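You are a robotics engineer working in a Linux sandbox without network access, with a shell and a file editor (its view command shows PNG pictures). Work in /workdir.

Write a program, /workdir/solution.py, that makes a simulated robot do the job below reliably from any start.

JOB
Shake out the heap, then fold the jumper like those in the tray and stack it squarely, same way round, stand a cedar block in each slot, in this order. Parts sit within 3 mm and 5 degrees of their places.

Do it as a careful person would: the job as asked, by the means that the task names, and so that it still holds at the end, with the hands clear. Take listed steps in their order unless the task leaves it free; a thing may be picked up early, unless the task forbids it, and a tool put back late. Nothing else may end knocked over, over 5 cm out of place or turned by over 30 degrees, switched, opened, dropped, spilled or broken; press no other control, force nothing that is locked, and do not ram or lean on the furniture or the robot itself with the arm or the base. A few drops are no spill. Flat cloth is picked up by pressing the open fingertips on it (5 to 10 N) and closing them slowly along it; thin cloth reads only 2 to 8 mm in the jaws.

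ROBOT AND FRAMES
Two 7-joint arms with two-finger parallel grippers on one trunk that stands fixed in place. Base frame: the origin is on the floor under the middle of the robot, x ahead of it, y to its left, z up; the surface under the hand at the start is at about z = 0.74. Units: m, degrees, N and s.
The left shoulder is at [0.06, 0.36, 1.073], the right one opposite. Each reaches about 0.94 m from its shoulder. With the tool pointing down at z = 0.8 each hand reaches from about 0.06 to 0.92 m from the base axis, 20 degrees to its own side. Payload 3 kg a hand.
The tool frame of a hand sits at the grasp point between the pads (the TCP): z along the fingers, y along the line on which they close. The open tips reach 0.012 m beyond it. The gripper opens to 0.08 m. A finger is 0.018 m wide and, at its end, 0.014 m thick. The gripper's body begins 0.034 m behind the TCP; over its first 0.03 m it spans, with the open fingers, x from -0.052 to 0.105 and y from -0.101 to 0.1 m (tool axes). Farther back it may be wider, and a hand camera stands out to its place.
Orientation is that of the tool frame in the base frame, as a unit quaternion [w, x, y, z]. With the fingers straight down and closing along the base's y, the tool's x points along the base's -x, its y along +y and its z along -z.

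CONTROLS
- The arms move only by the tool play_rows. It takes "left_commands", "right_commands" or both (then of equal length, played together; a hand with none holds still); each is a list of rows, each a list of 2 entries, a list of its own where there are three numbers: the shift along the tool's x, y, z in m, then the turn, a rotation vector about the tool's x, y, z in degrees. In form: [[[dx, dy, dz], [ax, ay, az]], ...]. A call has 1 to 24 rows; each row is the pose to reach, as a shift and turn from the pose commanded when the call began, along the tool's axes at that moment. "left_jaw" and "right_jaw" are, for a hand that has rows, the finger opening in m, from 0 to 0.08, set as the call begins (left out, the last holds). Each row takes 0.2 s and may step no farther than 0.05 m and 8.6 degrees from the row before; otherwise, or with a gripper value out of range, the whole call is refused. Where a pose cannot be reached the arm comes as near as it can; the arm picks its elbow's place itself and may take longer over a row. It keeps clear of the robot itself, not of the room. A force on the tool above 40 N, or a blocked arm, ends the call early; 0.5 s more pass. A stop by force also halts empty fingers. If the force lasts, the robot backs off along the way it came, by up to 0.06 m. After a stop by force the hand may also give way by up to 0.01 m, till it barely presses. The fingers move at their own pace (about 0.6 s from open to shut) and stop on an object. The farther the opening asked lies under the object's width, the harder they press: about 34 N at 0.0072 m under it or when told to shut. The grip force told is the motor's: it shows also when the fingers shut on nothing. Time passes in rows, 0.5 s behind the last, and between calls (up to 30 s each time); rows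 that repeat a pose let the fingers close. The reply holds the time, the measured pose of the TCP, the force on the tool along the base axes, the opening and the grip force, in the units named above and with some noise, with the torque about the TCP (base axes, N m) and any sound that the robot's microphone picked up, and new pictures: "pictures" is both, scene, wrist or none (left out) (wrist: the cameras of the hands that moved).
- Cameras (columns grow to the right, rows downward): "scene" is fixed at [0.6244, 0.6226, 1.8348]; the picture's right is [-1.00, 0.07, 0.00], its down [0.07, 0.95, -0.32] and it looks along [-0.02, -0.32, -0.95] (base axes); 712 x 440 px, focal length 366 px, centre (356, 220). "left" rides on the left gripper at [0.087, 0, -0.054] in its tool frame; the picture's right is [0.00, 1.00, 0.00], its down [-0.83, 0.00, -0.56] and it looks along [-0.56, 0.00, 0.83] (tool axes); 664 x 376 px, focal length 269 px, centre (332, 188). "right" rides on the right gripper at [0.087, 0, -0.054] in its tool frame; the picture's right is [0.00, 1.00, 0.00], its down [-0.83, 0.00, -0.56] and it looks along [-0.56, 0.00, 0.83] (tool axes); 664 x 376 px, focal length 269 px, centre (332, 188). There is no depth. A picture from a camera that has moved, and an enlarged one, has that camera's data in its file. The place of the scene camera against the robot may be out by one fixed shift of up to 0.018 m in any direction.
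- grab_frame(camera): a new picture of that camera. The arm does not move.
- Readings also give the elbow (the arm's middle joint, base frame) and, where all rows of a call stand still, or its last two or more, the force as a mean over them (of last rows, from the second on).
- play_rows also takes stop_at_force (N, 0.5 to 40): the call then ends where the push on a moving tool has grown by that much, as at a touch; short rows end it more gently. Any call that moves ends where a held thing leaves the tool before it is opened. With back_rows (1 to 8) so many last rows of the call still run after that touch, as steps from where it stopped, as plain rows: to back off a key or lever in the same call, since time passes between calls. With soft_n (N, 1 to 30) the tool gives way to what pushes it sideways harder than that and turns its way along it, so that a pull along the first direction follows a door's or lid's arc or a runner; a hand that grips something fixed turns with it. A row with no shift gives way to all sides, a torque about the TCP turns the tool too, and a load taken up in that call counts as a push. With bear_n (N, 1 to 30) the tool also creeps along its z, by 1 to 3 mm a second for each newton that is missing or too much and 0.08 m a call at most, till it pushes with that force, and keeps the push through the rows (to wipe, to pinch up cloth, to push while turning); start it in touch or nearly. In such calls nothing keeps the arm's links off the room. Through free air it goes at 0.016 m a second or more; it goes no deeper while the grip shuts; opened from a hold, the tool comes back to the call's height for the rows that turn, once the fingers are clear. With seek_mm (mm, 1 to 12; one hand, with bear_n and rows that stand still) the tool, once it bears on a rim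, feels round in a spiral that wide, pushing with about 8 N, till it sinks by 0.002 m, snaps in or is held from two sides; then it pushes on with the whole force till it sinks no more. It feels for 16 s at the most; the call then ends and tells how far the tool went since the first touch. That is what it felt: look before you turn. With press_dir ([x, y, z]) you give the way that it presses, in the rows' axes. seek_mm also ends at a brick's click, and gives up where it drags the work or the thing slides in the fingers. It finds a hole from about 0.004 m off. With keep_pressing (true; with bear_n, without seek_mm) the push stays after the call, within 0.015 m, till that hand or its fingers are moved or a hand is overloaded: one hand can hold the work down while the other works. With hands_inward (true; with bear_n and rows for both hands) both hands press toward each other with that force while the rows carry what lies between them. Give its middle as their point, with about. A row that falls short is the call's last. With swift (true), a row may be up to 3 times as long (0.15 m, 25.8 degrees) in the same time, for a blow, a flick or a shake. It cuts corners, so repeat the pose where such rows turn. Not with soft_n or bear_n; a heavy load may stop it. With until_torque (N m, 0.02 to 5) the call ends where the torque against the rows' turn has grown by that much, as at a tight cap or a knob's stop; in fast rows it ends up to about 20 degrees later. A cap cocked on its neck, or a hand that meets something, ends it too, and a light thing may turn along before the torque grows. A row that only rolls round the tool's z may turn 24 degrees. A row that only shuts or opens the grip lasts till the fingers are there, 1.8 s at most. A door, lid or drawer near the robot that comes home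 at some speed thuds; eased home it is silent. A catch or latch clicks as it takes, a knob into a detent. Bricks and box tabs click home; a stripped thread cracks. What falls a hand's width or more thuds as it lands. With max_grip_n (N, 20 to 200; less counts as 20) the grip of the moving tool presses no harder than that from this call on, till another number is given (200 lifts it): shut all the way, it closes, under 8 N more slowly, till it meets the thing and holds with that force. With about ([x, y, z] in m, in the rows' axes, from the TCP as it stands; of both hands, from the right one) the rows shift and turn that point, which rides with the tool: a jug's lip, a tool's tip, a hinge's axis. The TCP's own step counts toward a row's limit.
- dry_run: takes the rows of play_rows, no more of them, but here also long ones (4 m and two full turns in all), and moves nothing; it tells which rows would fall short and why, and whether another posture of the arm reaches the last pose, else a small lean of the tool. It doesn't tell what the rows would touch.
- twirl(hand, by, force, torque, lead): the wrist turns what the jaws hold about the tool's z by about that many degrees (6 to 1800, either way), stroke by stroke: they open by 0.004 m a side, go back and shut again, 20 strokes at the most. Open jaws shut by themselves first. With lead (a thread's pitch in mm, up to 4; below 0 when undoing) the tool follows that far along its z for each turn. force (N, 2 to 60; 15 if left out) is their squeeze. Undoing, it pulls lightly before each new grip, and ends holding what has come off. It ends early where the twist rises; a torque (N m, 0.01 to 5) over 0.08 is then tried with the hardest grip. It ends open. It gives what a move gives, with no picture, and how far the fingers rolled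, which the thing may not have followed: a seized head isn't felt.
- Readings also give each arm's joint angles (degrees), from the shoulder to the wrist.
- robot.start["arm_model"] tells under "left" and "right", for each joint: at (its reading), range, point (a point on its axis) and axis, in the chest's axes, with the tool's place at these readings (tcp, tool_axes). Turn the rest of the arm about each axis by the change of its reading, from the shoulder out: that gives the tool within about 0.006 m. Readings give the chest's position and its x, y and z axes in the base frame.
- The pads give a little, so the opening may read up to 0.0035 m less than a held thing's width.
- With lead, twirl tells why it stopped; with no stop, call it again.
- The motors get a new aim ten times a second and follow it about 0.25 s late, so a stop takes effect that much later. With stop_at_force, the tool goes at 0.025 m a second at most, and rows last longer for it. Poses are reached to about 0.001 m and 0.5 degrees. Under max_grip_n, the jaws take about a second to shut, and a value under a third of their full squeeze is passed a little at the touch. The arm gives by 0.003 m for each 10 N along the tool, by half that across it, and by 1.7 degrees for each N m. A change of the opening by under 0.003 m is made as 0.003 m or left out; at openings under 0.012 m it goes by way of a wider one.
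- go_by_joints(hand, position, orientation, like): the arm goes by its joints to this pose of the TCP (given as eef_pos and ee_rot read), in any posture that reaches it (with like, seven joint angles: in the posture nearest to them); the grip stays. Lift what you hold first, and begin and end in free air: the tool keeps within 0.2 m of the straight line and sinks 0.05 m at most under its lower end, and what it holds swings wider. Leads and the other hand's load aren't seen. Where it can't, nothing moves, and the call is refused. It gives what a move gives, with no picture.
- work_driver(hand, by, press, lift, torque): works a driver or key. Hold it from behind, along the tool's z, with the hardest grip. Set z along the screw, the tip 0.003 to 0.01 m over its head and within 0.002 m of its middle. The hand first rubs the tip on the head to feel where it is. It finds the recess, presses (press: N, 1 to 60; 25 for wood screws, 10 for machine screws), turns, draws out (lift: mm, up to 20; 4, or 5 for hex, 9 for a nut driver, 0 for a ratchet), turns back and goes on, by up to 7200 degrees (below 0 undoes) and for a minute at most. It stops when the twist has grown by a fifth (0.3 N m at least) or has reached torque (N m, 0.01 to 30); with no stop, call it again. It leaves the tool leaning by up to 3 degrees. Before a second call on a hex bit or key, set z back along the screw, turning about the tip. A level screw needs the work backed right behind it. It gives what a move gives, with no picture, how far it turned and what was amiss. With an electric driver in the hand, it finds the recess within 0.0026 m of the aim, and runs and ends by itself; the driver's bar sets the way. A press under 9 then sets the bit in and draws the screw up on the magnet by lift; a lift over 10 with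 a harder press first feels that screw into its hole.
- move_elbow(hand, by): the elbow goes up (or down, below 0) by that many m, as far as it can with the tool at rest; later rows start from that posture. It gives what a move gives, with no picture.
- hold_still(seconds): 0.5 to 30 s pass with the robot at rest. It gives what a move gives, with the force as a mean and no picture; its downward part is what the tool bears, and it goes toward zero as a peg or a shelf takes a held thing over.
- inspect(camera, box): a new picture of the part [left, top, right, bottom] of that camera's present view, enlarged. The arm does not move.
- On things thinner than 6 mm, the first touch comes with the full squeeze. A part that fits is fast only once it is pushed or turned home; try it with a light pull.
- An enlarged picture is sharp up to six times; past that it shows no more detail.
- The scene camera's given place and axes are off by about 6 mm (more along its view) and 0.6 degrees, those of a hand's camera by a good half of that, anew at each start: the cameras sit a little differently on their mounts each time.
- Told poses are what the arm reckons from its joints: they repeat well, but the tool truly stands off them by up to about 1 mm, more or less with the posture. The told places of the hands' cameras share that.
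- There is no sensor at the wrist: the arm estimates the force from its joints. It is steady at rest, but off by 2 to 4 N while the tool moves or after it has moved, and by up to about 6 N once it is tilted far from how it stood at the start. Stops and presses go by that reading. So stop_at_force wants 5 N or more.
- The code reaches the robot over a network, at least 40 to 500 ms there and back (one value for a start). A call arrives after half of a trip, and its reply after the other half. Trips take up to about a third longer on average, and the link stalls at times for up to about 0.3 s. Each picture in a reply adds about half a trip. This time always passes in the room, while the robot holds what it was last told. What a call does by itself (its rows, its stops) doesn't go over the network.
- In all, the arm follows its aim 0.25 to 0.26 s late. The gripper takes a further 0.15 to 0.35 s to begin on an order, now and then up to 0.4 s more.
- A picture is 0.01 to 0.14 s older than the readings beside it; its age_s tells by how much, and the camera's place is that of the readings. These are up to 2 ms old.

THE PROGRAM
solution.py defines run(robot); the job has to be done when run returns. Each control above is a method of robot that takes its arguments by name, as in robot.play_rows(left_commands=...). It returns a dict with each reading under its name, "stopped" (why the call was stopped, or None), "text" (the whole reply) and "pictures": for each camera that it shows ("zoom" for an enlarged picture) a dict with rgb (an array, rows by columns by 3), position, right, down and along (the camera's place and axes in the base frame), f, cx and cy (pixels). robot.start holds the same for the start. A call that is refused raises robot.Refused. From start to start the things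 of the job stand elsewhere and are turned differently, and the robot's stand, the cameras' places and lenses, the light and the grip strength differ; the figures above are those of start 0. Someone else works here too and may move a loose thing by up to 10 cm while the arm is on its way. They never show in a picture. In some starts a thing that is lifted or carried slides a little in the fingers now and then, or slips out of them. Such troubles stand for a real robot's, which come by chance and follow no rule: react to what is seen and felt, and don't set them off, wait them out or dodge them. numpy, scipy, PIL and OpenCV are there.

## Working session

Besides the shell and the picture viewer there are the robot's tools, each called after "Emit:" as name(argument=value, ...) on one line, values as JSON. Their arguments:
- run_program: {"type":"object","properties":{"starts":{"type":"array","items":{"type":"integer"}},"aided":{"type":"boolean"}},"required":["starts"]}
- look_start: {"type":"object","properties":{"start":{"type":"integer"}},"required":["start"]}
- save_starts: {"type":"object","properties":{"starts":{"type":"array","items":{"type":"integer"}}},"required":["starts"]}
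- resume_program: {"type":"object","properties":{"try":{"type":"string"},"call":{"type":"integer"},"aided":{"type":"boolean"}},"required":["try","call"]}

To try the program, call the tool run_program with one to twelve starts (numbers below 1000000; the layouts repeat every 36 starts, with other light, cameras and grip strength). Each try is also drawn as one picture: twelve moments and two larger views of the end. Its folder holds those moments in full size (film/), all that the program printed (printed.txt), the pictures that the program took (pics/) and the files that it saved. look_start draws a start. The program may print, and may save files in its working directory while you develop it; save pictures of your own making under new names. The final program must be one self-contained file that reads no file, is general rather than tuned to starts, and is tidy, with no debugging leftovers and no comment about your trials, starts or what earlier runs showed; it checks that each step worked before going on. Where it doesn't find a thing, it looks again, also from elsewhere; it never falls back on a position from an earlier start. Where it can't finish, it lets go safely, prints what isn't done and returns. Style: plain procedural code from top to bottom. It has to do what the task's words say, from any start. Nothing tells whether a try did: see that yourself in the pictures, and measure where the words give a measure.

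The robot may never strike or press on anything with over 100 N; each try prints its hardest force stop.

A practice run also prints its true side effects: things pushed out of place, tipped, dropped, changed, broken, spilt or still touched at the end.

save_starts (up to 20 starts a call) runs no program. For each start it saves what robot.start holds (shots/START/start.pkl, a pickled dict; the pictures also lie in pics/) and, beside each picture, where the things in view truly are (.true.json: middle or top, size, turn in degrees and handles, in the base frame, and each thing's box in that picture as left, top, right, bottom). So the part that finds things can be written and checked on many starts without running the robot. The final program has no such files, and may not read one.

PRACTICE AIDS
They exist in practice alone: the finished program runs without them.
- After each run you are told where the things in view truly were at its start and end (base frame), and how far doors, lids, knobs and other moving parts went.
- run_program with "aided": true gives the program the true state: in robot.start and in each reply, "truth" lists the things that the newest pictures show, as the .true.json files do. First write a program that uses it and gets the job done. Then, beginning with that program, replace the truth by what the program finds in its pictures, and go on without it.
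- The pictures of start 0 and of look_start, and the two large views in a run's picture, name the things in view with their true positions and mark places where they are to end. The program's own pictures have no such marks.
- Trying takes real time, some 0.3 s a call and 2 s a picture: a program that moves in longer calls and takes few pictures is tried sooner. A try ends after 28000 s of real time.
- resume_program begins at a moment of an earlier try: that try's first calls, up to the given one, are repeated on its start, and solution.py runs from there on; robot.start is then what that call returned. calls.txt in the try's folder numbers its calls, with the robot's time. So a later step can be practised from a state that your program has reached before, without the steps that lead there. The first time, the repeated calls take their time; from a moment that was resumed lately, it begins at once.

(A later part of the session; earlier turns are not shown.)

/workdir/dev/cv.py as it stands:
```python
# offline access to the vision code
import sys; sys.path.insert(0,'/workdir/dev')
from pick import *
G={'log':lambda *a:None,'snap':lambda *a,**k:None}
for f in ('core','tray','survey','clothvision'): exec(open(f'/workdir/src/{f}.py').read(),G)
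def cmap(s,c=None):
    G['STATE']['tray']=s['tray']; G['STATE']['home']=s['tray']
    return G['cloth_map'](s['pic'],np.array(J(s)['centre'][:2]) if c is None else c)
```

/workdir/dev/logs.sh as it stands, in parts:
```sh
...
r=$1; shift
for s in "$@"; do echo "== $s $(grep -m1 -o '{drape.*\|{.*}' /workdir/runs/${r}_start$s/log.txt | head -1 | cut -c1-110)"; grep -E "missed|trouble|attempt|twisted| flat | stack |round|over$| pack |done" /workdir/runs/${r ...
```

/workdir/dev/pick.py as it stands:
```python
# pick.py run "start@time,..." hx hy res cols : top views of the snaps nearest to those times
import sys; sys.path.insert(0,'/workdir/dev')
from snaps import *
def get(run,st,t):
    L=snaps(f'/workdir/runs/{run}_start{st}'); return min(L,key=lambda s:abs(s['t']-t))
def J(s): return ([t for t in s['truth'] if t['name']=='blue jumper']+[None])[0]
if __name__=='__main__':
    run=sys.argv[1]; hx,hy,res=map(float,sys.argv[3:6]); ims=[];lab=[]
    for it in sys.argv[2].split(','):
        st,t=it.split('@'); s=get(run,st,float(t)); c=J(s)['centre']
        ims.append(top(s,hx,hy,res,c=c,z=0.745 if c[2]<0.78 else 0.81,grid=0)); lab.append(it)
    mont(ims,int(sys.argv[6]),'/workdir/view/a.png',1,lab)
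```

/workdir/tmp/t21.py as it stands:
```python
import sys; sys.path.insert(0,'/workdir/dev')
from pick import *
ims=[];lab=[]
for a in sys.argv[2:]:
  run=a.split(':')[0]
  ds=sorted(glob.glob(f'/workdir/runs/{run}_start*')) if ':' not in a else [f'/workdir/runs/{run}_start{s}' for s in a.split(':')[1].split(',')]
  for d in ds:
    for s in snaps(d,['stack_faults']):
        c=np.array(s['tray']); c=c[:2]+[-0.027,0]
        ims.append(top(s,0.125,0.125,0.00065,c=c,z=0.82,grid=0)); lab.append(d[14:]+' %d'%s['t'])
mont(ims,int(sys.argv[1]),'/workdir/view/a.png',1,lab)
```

Emit:
run_program(starts=[72,73,74,77,85,87,90,92,93,100,102,106], aided=true)

```text
start 72: the program ran to its end; ended at 305 s after 125 calls; force stops 1, the hardest at 40 N; side effects: none; picture: runs/018_start72/film.png
truly, at the start (base frame, m): blue jumper middle [0.727, 0.697, 0.767], its own corners (two of the hem, then the upper outer ends) [[0.707, 0.607, 0.742], [0.67, 0.812, 0.744], [0.732, 0.75, 0.744], [0.781, 0.69, 0.741]], the middle of its top edge [0.665, 0.693, 0.742], 19% lying open; cedar block middle [0.681, -0.026, 0.773], turned -12.0 degrees; cedar block middle [0.724, -0.016, 0.773], turned -90.0 degrees; cedar block middle [0.66, -0.084, 0.773], turned -90.0 degrees; cedar block middle [0.73, -0.072, 0.773], turned -151.0 degrees; folded jumper middle [0.406, -0.058, 0.786], turned -89.0 degrees; cedar block board middle [0.692, -0.05, 0.746], turned -90.0 degrees; woollens tray middle [0.432, -0.06, 0.755], turned -90.0 degrees; folded jumper middle [0.403, -0.059, 0.761], turned -91.0 degrees
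truly, at the end (base frame, m): blue jumper middle [0.725, 0.325, 0.755], its own corners (two of the hem, then the upper outer ends) [[0.779, 0.294, 0.747], [0.762, 0.345, 0.746], [0.787, 0.278, 0.748], [0.746, 0.378, 0.75]], the middle of its top edge [0.829, 0.336, 0.745], 23% lying open; cedar block middle [0.681, -0.026, 0.773], turned -12.0 degrees; cedar block middle [0.724, -0.016, 0.773], turned -90.0 degrees; cedar block middle [0.66, -0.084, 0.773], turned -90.0 degrees; cedar block middle [0.73, -0.072, 0.773], turned -151.0 degrees; folded jumper middle [0.406, -0.058, 0.786], turned -89.0 degrees; folded jumper middle [0.403, -0.059, 0.761], turned -91.0 degrees; woollens tray middle [0.432, -0.06, 0.755], turned -90.0 degrees
Not done: folding and stacking the jumper, standing the blocks; stopped in row 4 (right hand): the force on the tool passed its limit at 40 N (the readings are from after the stop).

start 73: the program ran to its end; ended at 490 s after 206 calls; force stops 0; side effects: none; picture: runs/018_start73/film.png
truly, at the start (base frame, m): blue jumper middle [0.815, 0.338, 0.766], its own corners (two of the hem, then the upper outer ends) [[0.815, 0.245, 0.742], [0.734, 0.438, 0.744], [0.808, 0.391, 0.744], [0.869, 0.343, 0.741]], the middle of its top edge [0.755, 0.32, 0.742], 19% lying open; cedar block middle [0.71, -0.366, 0.773], turned -90.0 degrees; cedar block middle [0.727, -0.422, 0.773], turned 46.0 degrees; cedar block middle [0.682, -0.293, 0.751], turned 179.0 degrees; cedar block middle [0.774, -0.434, 0.773], turned -90.0 degrees
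truly, at the end (base frame, m): blue jumper middle [0.427, -0.408, 0.814], its own corners (two of the hem, then the upper outer ends) [[0.488, -0.437, 0.807], [0.492, -0.379, 0.811], [0.443, -0.464, 0.807], [0.455, -0.374, 0.812]], the middle of its top edge [0.518, -0.417, 0.81], 24% lying open; cedar block middle [0.618, -0.383, 0.773], turned -90.0 degrees; cedar block middle [0.618, -0.49, 0.773], turned 90.0 degrees; cedar block middle [0.618, -0.329, 0.773], turned 90.0 degrees; cedar block middle [0.618, -0.436, 0.773], turned -90.0 degrees; folded jumper middle [0.456, -0.408, 0.786], turned -89.0 degrees; folded jumper middle [0.453, -0.409, 0.761], turned -91.0 degrees; woollens tray middle [0.482, -0.41, 0.755], turned -90.0 degrees
Not done neatly: the jumper is stacked, but its collar is off the middle.

start 74: the program ran to its end; ended at 501 s after 240 calls; force stops 1, the hardest at 40 N; side effects: none; picture: runs/018_start74/film.png
truly, at the start (base frame, m): blue jumper middle [0.747, 0.298, 0.766], its own corners (two of the hem, then the upper outer ends) [[0.776, 0.209, 0.742], [0.639, 0.367, 0.744], [0.723, 0.346, 0.744], [0.796, 0.319, 0.741]], the middle of its top edge [0.696, 0.261, 0.742], 19% lying open; cedar block middle [0.678, -0.438, 0.773], turned 142.0 degrees; cedar block middle [0.723, -0.419, 0.773], turned -92.0 degrees; cedar block middle [0.657, -0.485, 0.773], turned -92.0 degrees; cedar block middle [0.721, -0.487, 0.773], turned -92.0 degrees; folded jumper middle [0.406, -0.458, 0.786], turned -89.0 degrees; folded jumper middle [0.403, -0.459, 0.761], turned -91.0 degrees; woollens tray middle [0.432, -0.46, 0.755], turned -90.0 degrees; cedar block board middle [0.69, -0.452, 0.746],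 turned -92.0 degrees
truly, at the end (base frame, m): blue jumper middle [0.389, -0.458, 0.813], its own corners (two of the hem, then the upper outer ends) [[0.48, -0.458, 0.814], [0.497, -0.479, 0.803], [0.411, -0.536, 0.814], [0.38, -0.401, 0.817]], the middle of its top edge [0.474, -0.452, 0.821], 23% lying open; cedar block middle [0.567, -0.486, 0.773], turned -90.0 degrees; cedar block middle [0.568, -0.54, 0.773], turned -89.0 degrees; cedar block middle [0.568, -0.378, 0.773], turned 91.0 degrees; cedar block middle [0.567, -0.433, 0.773], turned 90.0 degrees; folded jumper middle [0.406, -0.458, 0.786], turned -89.0 degrees; folded jumper middle [0.403, -0.459, 0.761], turned -91.0 degrees; woollens tray middle [0.432, -0.46, 0.755], turned -90.0 degrees

start 77: the program ran to its end; ended at 508 s after 224 calls; force stops 1, the hardest at 40 N; side effects: none; picture: runs/018_start77/film.png
truly, at the start (base frame, m): blue jumper middle [0.747, 0.373, 0.766], its own corners (two of the hem, then the upper outer ends) [[0.786, 0.288, 0.742], [0.632, 0.43, 0.744], [0.718, 0.418, 0.744], [0.794, 0.399, 0.741]], the middle of its top edge [0.7, 0.331, 0.742], 19% lying open; cedar block middle [0.66, -0.316, 0.773], turned -90.0 degrees; cedar block middle [0.724, -0.316, 0.773], turned -90.0 degrees; cedar block middle [0.678, -0.363, 0.773], turned -169.0 degrees; cedar block middle [0.724, -0.384, 0.773], turned -90.0 degrees; folded jumper middle [0.406, -0.358, 0.786], turned -89.0 degrees; woollens tray middle [0.432, -0.36, 0.755], turned -90.0 degrees; folded jumper middle [0.403, -0.359, 0.761], turned -91.0 degrees; cedar block board middle [0.692, -0.35, 0.746], turned -90.0 degrees
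truly, at the end (base frame, m): blue jumper middle [0.379, -0.355, 0.814], its own corners (two of the hem, then the upper outer ends) [[0.456, -0.348, 0.805], [0.402, -0.327, 0.811], [0.436, -0.387, 0.809], [0.421, -0.297, 0.814]], the middle of its top edge [0.474, -0.344, 0.808], 21% lying open; cedar block middle [0.568, -0.278, 0.773], turned -90.0 degrees; cedar block middle [0.568, -0.386, 0.773], turned -90.0 degrees; cedar block middle [0.568, -0.332, 0.773], turned -90.0 degrees; cedar block middle [0.568, -0.44, 0.773], turned -90.0 degrees; folded jumper middle [0.406, -0.358, 0.786], turned -89.0 degrees; folded jumper middle [0.403, -0.359, 0.761], turned -91.0 degrees; woollens tray middle [0.432, -0.36, 0.755], turned -90.0 degrees

start 85: the program ran to its end; ended at 435 s after 204 calls; force stops 0; side effects: none; picture: runs/018_start85/film.png
truly, at the start (base frame, m): blue jumper middle [0.782, 0.411, 0.766], its own corners (two of the hem, then the upper outer ends) [[0.764, 0.32, 0.742], [0.723, 0.525, 0.744], [0.786, 0.465, 0.744], [0.836, 0.405, 0.741]], the middle of its top edge [0.72, 0.405, 0.742], 19% lying open; cedar block middle [0.76, -0.316, 0.773], turned -90.0 degrees; cedar block middle [0.824, -0.316, 0.773], turned -90.0 degrees; cedar block middle [0.76, -0.384, 0.773], turned -90.0 degrees; cedar block middle [0.824, -0.384, 0.773], turned -90.0 degrees; folded jumper middle [0.506, -0.358, 0.786], turned -89.0 degrees; folded jumper middle [0.503, -0.359, 0.761], turned -91.0 degrees; woollens tray middle [0.532, -0.36, 0.755], turned -90.0 degrees; cedar block board middle [0.792, -0.35, 0.746], turned -90.0 degrees
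truly, at the end (base frame, m): blue jumper middle [0.479, -0.359, 0.814], its own corners (two of the hem, then the upper outer ends) [[0.562, -0.344, 0.807], [0.567, -0.357, 0.813], [0.509, -0.437, 0.812], [0.516, -0.281, 0.817]], the middle of its top edge [0.563, -0.364, 0.82], 23% lying open; cedar block middle [0.76, -0.316, 0.773], turned -90.0 degrees; cedar block middle [0.824, -0.316, 0.773], turned -90.0 degrees; cedar block middle [0.76, -0.384, 0.773], turned -90.0 degrees; cedar block middle [0.824, -0.384, 0.773], turned -90.0 degrees; folded jumper middle [0.506, -0.358, 0.786], turned -89.0 degrees; folded jumper middle [0.503, -0.359, 0.761], turned -91.0 degrees; woollens tray middle [0.532, -0.36, 0.755], turned -90.0 degrees

start 87: the program ran to its end; ended at 489 s after 190 calls; force stops 0; side effects: none; picture: runs/018_start87/film.png
truly, at the start (base frame, m): blue jumper middle [0.781, 0.499, 0.766], its own corners (two of the hem, then the upper outer ends) [[0.804, 0.409, 0.742], [0.678, 0.576, 0.744], [0.761, 0.549, 0.744], [0.832, 0.517, 0.741]], the middle of its top edge [0.728, 0.467, 0.742], 18% lying open; cedar block middle [0.66, -0.216, 0.773], turned -90.0 degrees; cedar block middle [0.724, -0.216, 0.773], turned -90.0 degrees; cedar block middle [0.663, -0.275, 0.773], turned -117.0 degrees; cedar block middle [0.725, -0.268, 0.773], turned 22.0 degrees; folded jumper middle [0.406, -0.258, 0.786], turned -89.0 degrees; woollens tray middle [0.432, -0.26, 0.755], turned -90.0 degrees; cedar block board middle [0.692, -0.25, 0.746], turned -90.0 degrees; folded jumper middle [0.403, -0.259, 0.761], turned -91.0 degrees
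truly, at the end (base frame, m): blue jumper middle [0.382, -0.261, 0.813], its own corners (two of the hem, then the upper outer ends) [[0.459, -0.263, 0.809], [0.483, -0.287, 0.804], [0.393, -0.333, 0.815], [0.399, -0.195, 0.808]], the middle of its top edge [0.467, -0.271, 0.815], 24% lying open; cedar block middle [0.66, -0.216, 0.773], turned -90.0 degrees; cedar block middle [0.724, -0.216, 0.773], turned -90.0 degrees; cedar block middle [0.663, -0.275, 0.773], turned -117.0 degrees; cedar block middle [0.725, -0.268, 0.773], turned 22.0 degrees; folded jumper middle [0.406, -0.258, 0.786], turned -89.0 degrees; folded jumper middle [0.403, -0.259, 0.761], turned -91.0 degrees; woollens tray middle [0.432, -0.26, 0.755], turned -90.0 degrees
Not done neatly: the jumper is stacked, but its collar is off the middle.

start 90: the program ran to its end; ended at 703 s after 263 calls; force stops 0; side effects: none; picture: runs/018_start90/film.png
truly, at the start (base frame, m): blue jumper middle [0.769, 0.168, 0.766], its own corners (two of the hem, then the upper outer ends) [[0.764, 0.075, 0.742], [0.694, 0.272, 0.744], [0.765, 0.221, 0.744], [0.823, 0.17, 0.741]], the middle of its top edge [0.708, 0.153, 0.742], 18% lying open; cedar block middle [0.66, -0.516, 0.773], turned -90.0 degrees; cedar block middle [0.724, -0.516, 0.773], turned -90.0 degrees; cedar block middle [0.676, -0.583, 0.773], turned -7.0 degrees; cedar block middle [0.724, -0.584, 0.773], turned -90.0 degrees; folded jumper middle [0.406, -0.558, 0.786], turned -89.0 degrees; folded jumper middle [0.403, -0.559, 0.761], turned -91.0 degrees
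truly, at the end (base frame, m): blue jumper middle [0.391, -0.559, 0.813], its own corners (two of the hem, then the upper outer ends) [[0.483, -0.525, 0.803], [0.52, -0.583, 0.79], [0.38, -0.638, 0.809], [0.389, -0.494, 0.809]], the middle of its top edge [0.478, -0.57, 0.821], 25% lying open; cedar block middle [0.66, -0.516, 0.773], turned -90.0 degrees; cedar block middle [0.724, -0.516, 0.773], turned -90.0 degrees; cedar block middle [0.676, -0.583, 0.773], turned -7.0 degrees; cedar block middle [0.724, -0.584, 0.773], turned -90.0 degrees; folded jumper middle [0.407, -0.56, 0.786], turned -89.0 degrees; folded jumper middle [0.404, -0.562, 0.761], turned -90.0 degrees; woollens tray middle [0.433, -0.562, 0.755], turned -89.0 degrees
Not done neatly: the jumper is stacked, but it reaches over the pile's edge.

start 92: the program ran to its end; ended at 458 s after 191 calls; force stops 0; side effects: none; picture: runs/018_start92/film.png
truly, at the start (base frame, m): blue jumper middle [0.728, 0.233, 0.766], its own corners (two of the hem, then the upper outer ends) [[0.764, 0.147, 0.742], [0.615, 0.294, 0.744], [0.701, 0.279, 0.744], [0.776, 0.258, 0.741]], the middle of its top edge [0.68, 0.193, 0.742], 19% lying open; cedar block middle [0.61, -0.416, 0.773], turned -90.0 degrees; cedar block middle [0.674, -0.416, 0.773], turned -90.0 degrees; cedar block middle [0.61, -0.484, 0.773], turned -90.0 degrees; cedar block middle [0.652, -0.49, 0.773], turned 107.0 degrees; folded jumper middle [0.356, -0.458, 0.786], turned -89.0 degrees; woollens tray middle [0.382, -0.46, 0.755], turned -90.0 degrees; folded jumper middle [0.353, -0.459, 0.761], turned -91.0 degrees; cedar block board middle [0.642, -0.45, 0.746], turned -90.0 degrees
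truly, at the end (base frame, m): blue jumper middle [0.339, -0.451, 0.813], its own corners (two of the hem, then the upper outer ends) [[0.408, -0.475, 0.808], [0.432, -0.46, 0.805], [0.393, -0.488, 0.813], [0.362, -0.39, 0.817]], the middle of its top edge [0.433, -0.446, 0.815], 23% lying open; cedar block middle [0.519, -0.486, 0.773], turned -90.0 degrees; cedar block middle [0.519, -0.54, 0.773], turned -90.0 degrees; cedar block middle [0.518, -0.379, 0.773], turned 91.0 degrees; cedar block middle [0.518, -0.432, 0.773], turned -90.0 degrees; folded jumper middle [0.356, -0.458, 0.786], turned -89.0 degrees; folded jumper middle [0.353, -0.459, 0.761], turned -91.0 degrees; woollens tray middle [0.382, -0.46, 0.755], turned -90.0 degrees; cedar block board middle [0.642, -0.45, 0.746], turned -90.0 degrees

start 93: the program ran to its end; ended at 588 s after 247 calls; force stops 0; side effects: none; picture: runs/018_start93/film.png
truly, at the start (base frame, m): blue jumper middle [0.683, 0.062, 0.766], its own corners (two of the hem, then the upper outer ends) [[0.712, -0.027, 0.742], [0.575, 0.131, 0.744], [0.659, 0.11, 0.744], [0.733, 0.083, 0.741]], the middle of its top edge [0.632, 0.025, 0.742], 19% lying open; cedar block middle [0.61, -0.666, 0.773], turned -90.0 degrees; cedar block middle [0.674, -0.666, 0.773], turned -90.0 degrees; cedar block middle [0.61, -0.734, 0.773], turned -90.0 degrees; cedar block middle [0.674, -0.734, 0.773], turned -90.0 degrees; folded jumper middle [0.356, -0.708, 0.786], turned -89.0 degrees; folded jumper middle [0.353, -0.709, 0.761], turned -91.0 degrees; woollens tray middle [0.382, -0.71, 0.755], turned -90.0 degrees
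truly, at the end (base frame, m): blue jumper middle [0.349, -0.707, 0.812], its own corners (two of the hem, then the upper outer ends) [[0.405, -0.723, 0.801], [0.452, -0.712, 0.809], [0.333, -0.815, 0.809], [0.327, -0.602, 0.802]], the middle of its top edge [0.421, -0.701, 0.824], 25% lying open; cedar block middle [0.61, -0.666, 0.773], turned -90.0 degrees; cedar block middle [0.674, -0.666, 0.773], turned -90.0 degrees; cedar block middle [0.61, -0.734, 0.773], turned -90.0 degrees; cedar block middle [0.674, -0.734, 0.773], turned -90.0 degrees; folded jumper middle [0.361, -0.712, 0.786], turned -88.0 degrees; folded jumper middle [0.357, -0.714, 0.761], turned -90.0 degrees; woollens tray middle [0.387, -0.714, 0.755], turned -89.0 degrees; cedar block board middle [0.642, -0.7, 0.746], turned -90.0 degrees
Not done neatly: the jumper is stacked, but it reaches over the pile's edge.

start 100: the program ran to its end; ended at 477 s after 218 calls; force stops 0; side effects: none; picture: runs/018_start100/film.png
truly, at the start (base frame, m): blue jumper middle [0.689, 0.27, 0.766], its own corners (two of the hem, then the upper outer ends) [[0.701, 0.178, 0.742], [0.597, 0.359, 0.744], [0.675, 0.322, 0.744], [0.742, 0.282, 0.741]], the middle of its top edge [0.632, 0.245, 0.742], 19% lying open; cedar block middle [0.608, -0.481, 0.773], turned -97.0 degrees; cedar block middle [0.676, -0.464, 0.773], turned -93.0 degrees; cedar block middle [0.608, -0.529, 0.773], turned -93.0 degrees; cedar block middle [0.672, -0.532, 0.773], turned -93.0 degrees; folded jumper middle [0.356, -0.508, 0.786], turned -89.0 degrees; folded jumper middle [0.353, -0.509, 0.761], turned -91.0 degrees; woollens tray middle [0.382, -0.51, 0.755], turned -90.0 degrees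; cedar block board middle [0.642, -0.496, 0.746], turned -93.0 degrees
truly, at the end (base frame, m): blue jumper middle [0.334, -0.52, 0.813], its own corners (two of the hem, then the upper outer ends) [[0.45, -0.53, 0.803], [0.391, -0.511, 0.808], [0.37, -0.565, 0.803], [0.341, -0.419, 0.809]], the middle of its top edge [0.426, -0.532, 0.812], 23% lying open; cedar block middle [0.518, -0.428, 0.773], turned -89.0 degrees; cedar block middle [0.52, -0.59, 0.773], turned -88.0 degrees; cedar block middle [0.519, -0.482, 0.773], turned -88.0 degrees; cedar block middle [0.519, -0.536, 0.773], turned 91.0 degrees; folded jumper middle [0.357, -0.51, 0.786], turned -89.0 degrees; folded jumper middle [0.353, -0.511, 0.761], turned -90.0 degrees; woollens tray middle [0.383, -0.512, 0.755], turned -89.0 degrees; cedar block board middle [0.642, -0.496, 0.746], turned -93.0 degrees

start 102: the program ran to its end; ended at 477 s after 188 calls; force stops 0; side effects: none; picture: runs/018_start102/film.png
truly, at the start (base frame, m): blue jumper middle [0.781, 0.185, 0.766], its own corners (two of the hem, then the upper outer ends) [[0.769, 0.093, 0.742], [0.715, 0.295, 0.744], [0.781, 0.239, 0.744], [0.835, 0.183, 0.741]], the middle of its top edge [0.719, 0.175, 0.742], 19% lying open; cedar block middle [0.66, -0.516, 0.773], turned -90.0 degrees; cedar block middle [0.724, -0.516, 0.773], turned -90.0 degrees; cedar block middle [0.646, -0.566, 0.773], turned 64.0 degrees; cedar block middle [0.724, -0.584, 0.773], turned -90.0 degrees; folded jumper middle [0.406, -0.558, 0.786], turned -89.0 degrees; folded jumper middle [0.403, -0.559, 0.761], turned -91.0 degrees; woollens tray middle [0.432, -0.56, 0.755], turned -90.0 degrees
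truly, at the end (base frame, m): blue jumper middle [0.382, -0.566, 0.814], its own corners (two of the hem, then the upper outer ends) [[0.475, -0.549, 0.808], [0.46, -0.541, 0.811], [0.411, -0.624, 0.804], [0.377, -0.517, 0.822]], the middle of its top edge [0.459, -0.558, 0.821], 24% lying open; cedar block middle [0.66, -0.516, 0.773], turned -90.0 degrees; cedar block middle [0.724, -0.516, 0.773], turned -91.0 degrees; cedar block middle [0.646, -0.566, 0.773], turned 64.0 degrees; cedar block middle [0.724, -0.584, 0.773], turned -90.0 degrees; folded jumper middle [0.408, -0.559, 0.786], turned -88.0 degrees; folded jumper middle [0.404, -0.561, 0.761], turned -90.0 degrees; woollens tray middle [0.434, -0.561, 0.755], turned -89.0 degrees
Not done neatly: the jumper is stacked, but its collar is off the middle.
Not done neatly: the jumper is stacked, but it reaches over the pile's edge.

start 106: the program ran to its end; ended at 509 s after 219 calls; force stops 0; side effects: none; picture: runs/018_start106/film.png
truly, at the start (base frame, m): blue jumper middle [0.794, 0.602, 0.766], its own corners (two of the hem, then the upper outer ends) [[0.795, 0.509, 0.742], [0.712, 0.701, 0.744], [0.786, 0.655, 0.744], [0.848, 0.608, 0.741]], the middle of its top edge [0.734, 0.583, 0.742], 19% lying open; cedar block middle [0.66, -0.116, 0.773], turned -90.0 degrees; cedar block middle [0.724, -0.116, 0.773], turned -90.0 degrees; cedar block middle [0.682, -0.18, 0.773], turned -116.0 degrees; cedar block middle [0.724, -0.184, 0.773], turned -90.0 degrees
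truly, at the end (base frame, m): blue jumper middle [0.387, -0.158, 0.815], its own corners (two of the hem, then the upper outer ends) [[0.494, -0.08, 0.804], [0.481, -0.173, 0.801], [0.383, -0.247, 0.818], [0.382, -0.079, 0.825]], the middle of its top edge [0.46, -0.18, 0.821], 24% lying open; cedar block middle [0.564, -0.13, 0.773], turned -88.0 degrees; cedar block middle [0.564, -0.184, 0.773], turned -88.0 degrees; cedar block middle [0.566, -0.238, 0.773], turned -88.0 degrees; cedar block middle [0.56, -0.076, 0.773], turned -88.0 degrees; folded jumper middle [0.402, -0.161, 0.786], turned -88.0 degrees; folded jumper middle [0.398, -0.162, 0.761], turned -89.0 degrees; woollens tray middle [0.428, -0.162, 0.755], turned -88.0 degrees
Not done neatly: the jumper is stacked, but its collar is off the middle.
```

```bash
cd /workdir && for s in 72 73 74 77 85 87 90 92 93 100 102 106; do echo "=== $s"; grep -E " (trouble|round|fold|flat|seam|strip|pack|stack|missed|attempt|tuck) " runs/018_start$s/log.txt | sed 's/\[{name.*//' | cut -c1-210; done
```

```text
=== 72
  87.3 fold 0.2116 1.4302 twisted False
 111.1 attempt move an arm cannot follow its way
 123.0 flat [0.4684, 0.3135, 2.3966] [0.016, -0.032] 4.9925 [0.0016, 0.0032] [0.0022, 0.001] skew 1.6188 
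 125.7 seam [0.0043, [0.001, 0.007]]
 223.1 tuck 0.1105 1.0000 0.0700 [198.0, 202.0, 206.0, 208.0, 208.0, 210.0, 208.0, 209.0, 207.0, 201.0, 193.0, 188.0, 187.0, 187.0, 187.0, 185.0, 185.0, 178.0, 172.0, 166.0] 
 239.7 tuck 0.1004 1.0000 0.0700 [176.0, 186.0, 187.0, 187.0, 188.0, 187.0, 185.0, 185.0, 188.0, 189.0, 187.0, 187.0, 187.0, 187.0, 185.0, 185.0, 181.0, 179.0, 173.0, 166.0] 
 241.1 strip [-0.0029, 0.0114] -3.3943 0.3654 [176.0, 184.0, 186.0, 188.0, 186.0, 186.0, 186.0, 186.0, 184.0, 186.0, 186.0, 186.0, 186.0, 186.0, 186.0, 184.0, 182.0, 180.0, 172.0, 168.0, 164.0]
 262.0 attempt move an arm cannot follow its way
 280.9 pack [0.7451, 0.3219, 0.0] [0.186, 0.202] 0.9108 
 289.9 round trouble stopped in row 4 (right hand): the force on the tool passed its limit at 40 N (the readings are from after the stop)
 289.9 round 0 stopped in row 4 (right hand): the force on the tool passed its limit at 40 N (the readings are from after the stop)
=== 73
  85.3 fold 0.2143 -0.7785 twisted False
 118.5 flat [0.4763, 0.1066, 4.1003] [0.016, -0.035] 7.2597 [0.0019, 0.0034] [0.0032, 0.0037] skew -0.5690 
 121.2 seam [0.0007, [0.007, 0.016]]
 212.5 tuck 0.1027 1.0000 0.0700 [185.0, 189.0, 189.0, 187.0, 189.0, 187.0, 187.0, 188.0, 189.0, 189.0, 191.0, 191.0, 190.0, 189.0, 188.0, 188.0, 185.0, 181.0, 175.0, 171.0] 
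 214.2 strip [-0.003, 0.0102] -1.9846 0.3590 [184.0, 186.0, 188.0, 188.0, 188.0, 188.0, 186.0, 188.0, 186.0, 190.0, 189.0, 189.0, 189.0, 190.0, 188.0, 185.0, 184.0, 180.0, 176.0, 170.0]
 250.3 pack [0.7346, 0.1295, -0.0] [0.172, 0.2] 0.9593 
 310.5 stack 0.0650 0.0290 0.0040 0.0144 [-0.002, -0.002, 0.006, 0.004] 
 310.5 round 0 [its collar is off the middle]
=== 74
  77.6 fold 0.2118 5.2473 twisted True
 193.7 flat [0.442, 0.1232, 0.258] [0.015, -0.022] 4.4093 [0.003, 0.0041] [0.0013, 0.0016] skew -2.3070 
 196.1 seam [0.0025, [0.0, -0.015]]
 283.8 tuck 0.1075 -1.0000 0.0600 [196.0, 198.0, 196.0, 194.0, 190.0, 186.0, 186.0, 184.0, 184.0, 186.0, 186.0, 186.0, 184.0, 180.0, 178.0, 174.0, 166.0, 158.0, 154.0, 152.0] 
 297.7 tuck 0.1016 -1.0000 0.0700 [180.0, 180.0, 180.0, 180.0, 178.0, 180.0, 180.0, 180.0, 184.0, 184.0, 184.0, 184.0, 182.0, 178.0, 174.0, 170.0, 166.0, 160.0, 156.0, 154.0] 
 298.7 strip [-0.0161, -0.0148] 2.0003 0.3644 [170.0, 178.0, 180.0, 181.0, 178.0, 178.0, 180.0, 179.0, 182.0, 184.0, 183.0, 183.0, 183.0, 182.0, 178.0, 176.0, 170.0, 165.0, 160.0, 157.0]
 332.4 pack [0.6859, 0.1233, 2.5448] [0.1845, 0.1919] 0.9166 
 370.0 attempt swing the robot refuses: it found no way there; nothing moved
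 385.3 stack 0.0725 0.0210 -0.0090 0.0111 [-0.004, -0.002, 0.002, -0.002] 
 385.3 round 0 []
=== 77
  82.7 fold 0.2150 0.3659 twisted False
 113.9 flat [0.4487, 0.1121, 7.177] [0.004, -0.027] 5.5969 [0.0013, 0.0023] [0.0021, 0.0012] skew -2.7741 
 116.5 seam [-0.0046, [-0.019, -0.013]]
 221.2 tuck 0.0919 -1.0000 0.0500 [174.0, 174.0, 174.0, 173.0, 172.0, 172.0, 171.0, 172.0, 174.0, 176.0, 176.0, 177.0, 180.0, 178.0, 176.0, 168.0, 162.0, 157.0, 154.0, 147.0] 
 222.7 strip [-0.0014, -0.0027] -0.2094 0.3580 [175.0, 176.0, 174.0, 173.0, 172.0, 170.0, 171.0, 171.0, 173.0, 176.0, 176.0, 179.0, 179.0, 177.0, 175.0, 167.0, 164.0, 158.0, 155.0, 149.0]
 245.4 missed take_shoulders
 252.8 strip [-0.0128, -0.0018] -0.4346 0.3624 [173.0, 174.0, 174.0, 173.0, 173.0, 172.0, 172.0, 173.0, 175.0, 175.0, 175.0, 176.0, 175.0, 176.0, 173.0, 170.0, 165.0, 159.0, 157.0, 153.0]
 271.9 missed take_shoulders
 279.4 strip [-0.0143, 0.0021] -1.5624 0.3583 [173.0, 173.0, 173.0, 173.0, 172.0, 172.0, 171.0, 172.0, 174.0, 174.0, 176.0, 175.0, 178.0, 174.0, 172.0, 169.0, 162.0, 158.0, 155.0, 151.0]
 298.5 missed take_shoulders
 306.0 strip [-0.0346, -0.0036] 1.5758 0.3567 [172.0, 172.0, 171.0, 171.0, 169.0, 169.0, 168.0, 169.0, 171.0, 171.0, 174.0, 174.0, 175.0, 172.0, 171.0, 168.0, 162.0, 161.0, 156.0, 151.0]
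 344.5 pack [0.6676, 0.1422, 4.6355] [0.1799, 0.1868] 0.9063 
 393.5 stack 0.0461 0.0160 -0.0140 0.0100 [-0.004, -0.002, 0.004, -0.002] 
 393.5 round 0 []
=== 85
  76.8 fold 0.0917 11.6244 twisted False
  76.8 trouble the jumper does not lie doubled at its armpits
 145.8 fold 0.2118 -1.1278 twisted False
 249.4 flat [0.4519, 0.1403, 5.1506] [0.008, -0.02] 3.3178 [0.0015, 0.0014] [0.002, 0.002] skew -0.5561 
 251.7 seam [-0.0027, [-0.006, 0.006]]
 346.9 tuck 0.0979 1.0000 0.0700 [171.0, 178.0, 181.0, 187.0, 191.0, 193.0, 188.0, 187.0, 186.0, 184.0, 184.0, 183.0, 181.0, 179.0, 177.0, 174.0, 172.0, 168.0, 165.0, 159.0] 
 348.1 strip [-0.0017, 0.0086] -2.1038 0.3623 [172.0, 176.0, 182.0, 185.0, 189.0, 193.0, 190.0, 187.0, 186.0, 183.0, 181.0, 181.0, 182.0, 180.0, 178.0, 174.0, 171.0, 167.0, 165.0, 160.0]
 381.1 pack [0.7103, 0.1622, -1.4321] [0.1734, 0.2025] 0.9090 
 427.6 stack 0.0826 0.0200 0.0120 0.0102 [-0.004, 0.0, 0.006, 0.004] 
 427.6 round 0 []
=== 87
  92.3 trouble the hem does not lie straight
 167.4 fold 0.2139 -0.7010 twisted False
 288.0 flat [0.436, 0.136, 7.3003] [0.003, -0.025] 4.5955 [0.0013, 0.0007] [0.0007, 0.0018] skew -2.4039 
 290.8 seam [-0.0001, [0.007, 0.011]]
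 385.2 tuck 0.0949 -1.0000 0.3300 [179.0, 181.0, 181.0, 181.0, 181.0, 181.0, 181.0, 181.0, 183.0, 184.0, 186.0, 185.0, 186.0, 187.0, 183.0, 183.0, 181.0, 174.0, 175.0, 174.0] 
 387.0 strip [-0.0025, 0.0075] -2.4225 0.3609 [177.0, 181.0, 180.0, 181.0, 181.0, 181.0, 182.0, 181.0, 183.0, 183.0, 185.0, 185.0, 186.0, 185.0, 183.0, 182.0, 179.0, 175.0, 175.0, 175.0]
 424.7 pack [0.6886, 0.168, 4.5739] [0.178, 0.1913] 0.9740 
 479.2 stack 0.0681 0.0260 0.0070 0.0118 [-0.0035, -0.003, 0.0049, 0.0146] 
 479.2 round 0 [its collar is off the middle]
=== 90
  89.2 fold 0.2077 3.7147 twisted False
 124.3 flat [0.4456, -0.1426, 6.9316] [-0.007, -0.024] 5.0743 [0.0026, 0.0019] [0.0024, 0.0015] skew -8.3372 
 191.4 fold 0.2111 -0.5495 twisted False
 328.7 flat [0.4176, -0.1167, 3.8486] [0.016, -0.012] 1.0784 [0.0042, 0.0041] [0.002, 0.0015] skew 1.7098 
 331.5 seam [0.0019, [0.004, 0.007]]
 463.2 tuck 0.0964 -1.0000 0.2700 [164.0, 169.0, 169.0, 173.0, 173.0, 177.0, 183.0, 187.0, 189.0, 192.0, 195.0, 195.0, 195.0, 191.0, 189.0, 185.0, 179.0, 171.0, 166.0, 162.0] 
 465.1 strip [-0.0063, -0.0034] -0.4673 0.3556 [162.0, 166.0, 170.0, 171.0, 172.0, 176.0, 179.0, 184.0, 190.0, 192.0, 193.0, 193.0, 195.0, 191.0, 191.0, 187.0, 181.0, 172.0, 167.0, 162.0]
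 488.0 missed take_shoulders
 497.0 strip [-0.0079, -0.0011] -0.7452 0.3565 [169.0, 171.0, 171.0, 174.0, 178.0, 178.0, 182.0, 186.0, 190.0, 190.0, 191.0, 192.0, 193.0, 190.0, 187.0, 185.0, 180.0, 174.0, 171.0, 167.0]
 520.7 missed take_shoulders
 529.8 strip [-0.0137, -0.0034] 0.3990 0.3581 [169.0, 172.0, 172.0, 174.0, 178.0, 178.0, 182.0, 185.0, 189.0, 190.0, 190.0, 191.0, 193.0, 191.0, 189.0, 187.0, 183.0, 179.0, 175.0, 171.0]
 552.4 missed take_shoulders
 561.5 strip [-0.0175, -0.0071] 1.6547 0.3556 [169.0, 175.0, 175.0, 176.0, 179.0, 181.0, 185.0, 187.0, 192.0, 192.0, 192.0, 192.0, 191.0, 189.0, 187.0, 185.0, 179.0, 174.0, 172.0, 167.0]
 619.1 pack [0.6556, -0.0983, 9.2461] [0.1719, 0.1993] 0.9350 
 675.0 stack 0.0637 0.0140 0.0140 0.0161 [0.0178, 0.0068, 0.0035, 0.0034] 
 675.0 round 0 [it reaches over the pile's edge]
=== 92
  85.4 fold 0.2129 -0.6728 twisted False
 117.2 flat [0.4371, 0.0815, 3.7785] [-0.002, -0.026] 5.5235 [0.0007, 0.0011] [0.0018, 0.0016] skew -4.6617 
 120.0 seam [0.0007, [0.012, -0.007]]
 230.8 tuck 0.0957 -1.0000 0.2700 [177.0, 179.0, 183.0, 187.0, 187.0, 185.0, 186.0, 185.0, 183.0, 187.0, 187.0, 187.0, 189.0, 185.0, 179.0, 176.0, 173.0, 168.0, 163.0, 157.0] 
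 232.5 strip [-0.0014, 0.0088] -3.4138 0.3657 [174.0, 180.0, 182.0, 184.0, 186.0, 186.0, 186.0, 186.0, 186.0, 184.0, 188.0, 188.0, 186.0, 184.0, 180.0, 174.0, 172.0, 166.0, 166.0, 160.0, 154.0]
 268.7 pack [0.6927, 0.0933, 1.3639] [0.1683, 0.1943] 0.9364 
 322.9 stack 0.0472 0.0090 -0.0120 0.0149 [-0.002, 0.008, -0.0, -0.002] 
 322.9 round 0 []
=== 93
  82.9 fold 0.2044 0.7369 twisted False
 112.0 flat [0.4674, -0.1231, 5.3426] [0.034, -0.035] 9.5849 [0.0436, 0.0292] [0.0018, 0.0015] skew -9.8802 
 173.4 fold 0.2023 -1.3261 twisted False
 288.8 flat [0.5023, -0.0594, 7.8907] [0.025, 0.0] 0.2961 [0.0028, 0.0051] [0.0014, 0.0017] skew -0.1982 
 291.4 seam [0.0052, [0.019, 0.002]]
 413.8 tuck 0.1127 -1.0000 0.0700 [201.0, 204.0, 208.0, 212.0, 213.0, 210.0, 208.0, 201.0, 194.0, 187.0, 183.0, 182.0, 181.0, 180.0, 175.0, 170.0, 166.0, 160.0, 154.0, 151.0] 
 427.5 tuck 0.0958 -1.0000 0.2700 [173.0, 174.0, 177.0, 184.0, 184.0, 185.0, 186.0, 182.0, 182.0, 181.0, 183.0, 181.0, 180.0, 178.0, 174.0, 172.0, 166.0, 160.0, 154.0, 150.0] 
 428.7 strip [-0.005, 0.0042] -2.7957 0.3375 [174.0, 174.0, 177.0, 181.0, 183.0, 184.0, 185.0, 185.0, 181.0, 181.0, 182.0, 180.0, 179.0, 177.0, 175.0, 171.0, 168.0, 163.0, 156.0]
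 446.1 missed take_shoulders
 453.1 strip [-0.0001, -0.0101] 0.2495 0.3316 [192.0, 197.0, 202.0, 204.0, 203.0, 201.0, 198.0, 192.0, 186.0, 181.0, 182.0, 181.0, 180.0, 178.0, 173.0, 172.0, 166.0, 160.0]
 512.0 pack [0.7427, -0.0334, 11.3099] [0.1758, 0.2166] 0.8853 
 560.1 stack 0.0590 0.0100 -0.0130 0.0118 [0.0044, 0.0187, 0.0026, 0.0137] 
 560.1 round 0 [it reaches over the pile's edge]
=== 100
  82.5 fold 0.2072 -1.2585 twisted False
 112.3 flat [0.4667, -0.0769, -8.0072] [0.017, 0.001] -0.2530 [0.0013, 0.0017] [0.0018, 0.0015] skew -2.4010 
 114.9 seam [-0.0027, [0.01, 0.014]]
 211.1 tuck 0.0961 1.0000 0.0700 [177.0, 180.0, 180.0, 184.0, 184.0, 184.0, 185.0, 184.0, 184.0, 182.0, 178.0, 175.0, 177.0, 177.0, 176.0, 178.0, 176.0, 175.0, 173.0, 170.0] 
 212.6 strip [-0.0028, 0.0122] -2.8501 0.3571 [176.0, 180.0, 182.0, 184.0, 184.0, 184.0, 184.0, 182.0, 180.0, 179.0, 174.0, 177.0, 177.0, 177.0, 177.0, 176.0, 176.0, 174.0, 173.0, 169.0]
 265.6 pack [0.73, -0.107, -2.4367] [0.1736, 0.2006] 0.9009 
 314.4 stack 0.0468 0.0160 0.0170 0.0148 [0.0028, -0.0011, 0.0074, 0.0059] 
 314.4 round 0 []
=== 102
  86.3 fold 0.2132 7.7064 twisted True
 217.9 flat [0.4902, -0.101, -2.7965] [0.004, 0.0] -0.5059 [0.0049, 0.0027] [0.0016, 0.0016] skew -0.2843 
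 220.7 seam [-0.0001, [0.007, 0.016]]
 347.7 tuck 0.0987 -1.0000 0.3300 [171.0, 175.0, 176.0, 173.0, 174.0, 175.0, 177.0, 178.0, 179.0, 180.0, 184.0, 185.0, 185.0, 184.0, 183.0, 181.0, 180.0, 176.0, 170.0, 172.0] 
 349.3 strip [-0.0023, -0.001] -1.4205 0.3588 [171.0, 173.0, 177.0, 173.0, 173.0, 174.0, 177.0, 177.0, 179.0, 181.0, 183.0, 183.0, 184.0, 184.0, 183.0, 181.0, 179.0, 175.0, 171.0, 173.0]
 400.8 pack [0.7504, -0.118, -2.8624] [0.178, 0.1945] 0.9272 
 451.4 stack 0.0669 0.0330 0.0040 0.0158 [-0.0021, -0.0048, 0.0104, 0.0167] 
 451.4 round 0 [its collar is off the middle, it reaches over the pile's edge]
=== 106
  87.2 fold 0.2094 -1.0682 twisted True
 194.0 flat [0.4518, 0.2677, 1.3115] [0.012, -0.032] 4.1502 [0.0049, 0.0043] [0.0014, 0.0021] skew 5.2431 
 196.7 seam [0.0029, [0.001, -0.004]]
 285.9 tuck 0.0942 -1.0000 0.2700 [178.0, 180.0, 180.0, 180.0, 182.0, 184.0, 188.0, 190.0, 190.0, 188.0, 186.0, 184.0, 188.0, 188.0, 186.0, 184.0, 184.0, 180.0, 178.0, 174.0] 
 287.5 strip [-0.0116, -0.0018] -0.0871 0.3661 [176.0, 176.0, 178.0, 178.0, 178.0, 182.0, 186.0, 188.0, 190.0, 190.0, 190.0, 186.0, 186.0, 186.0, 186.0, 184.0, 184.0, 180.0, 180.0, 176.0, 172.0]
 324.2 pack [0.7055, 0.2765, 4.7636] [0.1911, 0.2009] 0.9260 
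 375.5 stack 0.0589 0.0260 0.0090 0.0122 [-0.002, 0.004, 0.006, 0.002] 
 375.5 round 0 [its collar is off the middle]
```

```bash
cd /workdir && python3 tmp/t36.py 018; python3 tmp/t31.py 018; python3 tmp/t21.py 4 018
```

```text
18_start100  265 tilt   7.0 mid   4 pack   8.4 gu [33, 10] w [2.7, 6.6] Rlean  0 z 27 Llean  9 hemd   0 nv -14 neck [69, -23] FL [74, 77] FR [73, -96] NL [-91, 84] NR [-95, -96]
18_start102  400 tilt   1.0 mid  -4 pack   1.4 gu [25, 17] w [2.4, 1.0] Rlean  0 z 27 Llean 15 hemd   2 nv   0 neck [51, 0] FL [85, 76] FR [71, -108] NL [-98, 84] NR [-102, -89]
18_start106  324 tilt  -2.2 mid  -8 pack   3.5 gu [26, 8] w [2.5, 1.7] Rlean 32 z 74 Llean  0 hemd   5 nv -14 neck [58, -21] FL [98, 77] FR [78, -86] NL [-80, 92] NR [-84, -95]
018_start72  280 tilt  -0.6 mid   7 pack   1.0 gu [21, 25] w [3.4, 2.8] Rlean 32 z108 Llean  0 hemd   6 nv   1 
018_start73  250 tilt  -2.1 mid  -1 pack  -2.1 gu [24, 21] w [3.2, 2.4] Rlean 13 z 30 Llean  0 hemd   3 nv  -4 neck [62, -9] FL [77, 88] FR [85, -77] NL [-95, 90] NR [-95, -96]
018_start74  332 tilt  -3.1 mid -10 pack   0.3 gu [37, 21] w [3.8, 2.7] Rlean  2 z 28 Llean  0 hemd -10 nv   2 neck [68, 6] FL [83, 93] FR [80, -87] NL [-88, 89] NR [-87, -92]
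018_start77  344 tilt  -0.6 mid  -8 pack  -4.1 gu [21, 32] w [7.9, 4.0] Rlean  2 z 25 Llean  0 hemd  -1 nv  10 neck [68, 14] FL [76, 91] FR [79, -73] NL [-92, 88] NR [-88, -84]
018_start85  381 tilt  -4.2 mid  -5 pack  -4.5 gu [19, 19] w [2.5, 1.8] Rlean 14 z 34 Llean  0 hemd  -2 nv  -2 neck [57, -6] FL [74, 87] FR [73, -92] NL [-93, 87] NR [-98, -86]
018_start87  424 tilt  -2.0 mid -10 pack  -0.3 gu [25, 19] w [3.2, 2.0] Rlean 10 z 28 Llean  0 hemd   2 nv  -5 neck [61, -13] FL [84, 82] FR [77, -107] NL [-93, 90] NR [-98, -85]
018_start90  619 tilt   3.8 mid  -5 pack   3.7 gu [25, 16] w [3.5, 2.0] Rlean  0 z 27 Llean  0 hemd   4 nv  -5 neck [71, -10] FL [75, 85] FR [78, -81] NL [-92, 97] NR [-92, -91]
018_start92  268 tilt   1.4 mid  -6 pack   1.0 gu [24, 25] w [3.4, 3.4] Rlean  0 z 26 Llean  0 hemd -10 nv   6 neck [77, 12] FL [82, 99] FR [77, -82] NL [-85, 99] NR [-87, -86]
018_start93  512 tilt   3.8 mid -10 pack   3.2 gu [21, 21] w [4.0, 2.5] Rlean  2 z 25 Llean  0 hemd   6 nv   9 neck [61, 10] FL [93, 98] FR [81, -87] NL [-81, 99] NR [-92, -81]
18_start100 112 neck [-6, -2] -> [-7, -2] sh [[36, -158], [41, 148]] hem [358, 356, 350] | L  83  94  98 102  98  90  88  85  80 | R  83  83  83  83  85  86  89  90  90
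18_start102 217 neck [0, 2] -> [6, -2] sh [[51, -159], [96, 130]] hem [358, 356, 354] | L  77  82  85  85  87  89  86  78  75 | R  90  91  90  90  91  94  97  97  97
18_start106 194 neck [0, -14] -> [-4, -17] sh [[56, -167], [90, 114]] hem [347, 355, 361] | L  86  88  88  87  92  93  92  87  84 | R  90  90  91  98  99  91  95  94  90
018_start72 123 neck [-7, -6] -> [-6, 13] sh [[57, -148], [45, 152]] hem [358, 364, 361] | L  90  97 100  99  95  93  89  83  74 | R  82  85  88  89  92  93  95  95  93
018_start73 118 neck [-1, 0] -> [-2, 6] sh [[46, -142], [48, 156]] hem [365, 362, 362] | L  94  99 101 102 102 101  97  90  82 | R  85  86  87  86  88  89  91  92  89
018_start74 193 neck [-13, 3] -> [-16, -12] sh [[34, -149], [96, 127]] hem [355, 353, 348] | L  74  80  77  79  83  85  83  74  72 | R  98 100 103  99  99  97  93  84  80
018_start77 113 neck [4, 8] -> [4, 8] sh [[46, -140], [55, 161]] hem [365, 360, 357] | L  84  83  84  82  87  88  85  74  71 | R  92  92  89  88  87  89  90  83  78
018_start77 113 neck [4, 8] -> [-7, 7] sh [[46, -140], [55, 161]] hem [365, 360, 357] | L  81  82  83  84  88  88  82  74  70 | R  92  91  89  87  86  89  90  83  78
018_start77 113 neck [4, 8] -> [-7, 11] sh [[46, -140], [55, 161]] hem [365, 360, 357] | L  85  86  85  85  89  87  80  72  67 | R  88  87  86  85  87  90  90  84  82
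018_start77 113 neck [4, 8] -> [-32, 7] sh [[46, -140], [55, 161]] hem [365, 360, 357] | L  83  85  86  89  90  91  84  82  54 | R  90  87  84  82  83  83  78  68  61
018_start85 249 neck [1, 3] -> [2, 6] sh [[52, -158], [49, 164]] hem [365, 364, 362] | L  87  89  99 102  98  91  88  82  79 | R  84  85  85  91  87  91  91  86  81
018_start87 288 neck [-1, 2] -> [-3, 2] sh [[47, -156], [51, 162]] hem [368, 365, 361] | L  88  94  94  94  94  96  92  81  79 | R  85  86  87  86  87  89  93  95  95
018_start90 328 neck [6, 0] -> [-1, -8] sh [[79, -151], [68, 157]] hem [343, 347, 349] | L  74  77  81  87  94  96  91  77  73 | R  88  89  89  90  95  97 100  93  87
018_start90 328 neck [6, 0] -> [-3, -6] sh [[79, -151], [68, 157]] hem [343, 347, 349] | L  79  82  84  89  94  96  91  81  77 | R  88  89  89  90  95  97  98  93  87
018_start90 328 neck [6, 0] -> [-8, -8] sh [[79, -151], [68, 157]] hem [343, 347, 349] | L  78  82  84  90  96  97  94  86  82 | R  89  90  90  91  95  96  95  89  82
018_start90 328 neck [6, 0] -> [-11, -13] sh [[79, -151], [68, 157]] hem [343, 347, 349] | L  78  81  86  92  98  97  94  86  82 | R  91  95  92  93  95  94  91  84  76
018_start92 117 neck [-2, 13] -> [-2, 16] sh [[32, -133], [51, 166]] hem [366, 360, 355] | L  91  95  95  96  95  93  88  74  70 | R  79  84  88  91  91  94  97  94  89
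018_start93 288 neck [0, 5] -> [-2, -1] sh [[63, -151], [65, 165]] hem [325, 325, 323] | L  84  88  91  90  86  85  79  73  71 | R  86  86  90  95  95  97  97  89  82
018_start93 288 neck [0, 5] -> [3, -1] sh [[63, -151], [65, 165]] hem [325, 325, 323] | L  86  89  91  90  87  86  77  72  70 | R  95 103 112 112 105  96  97  88  82
```

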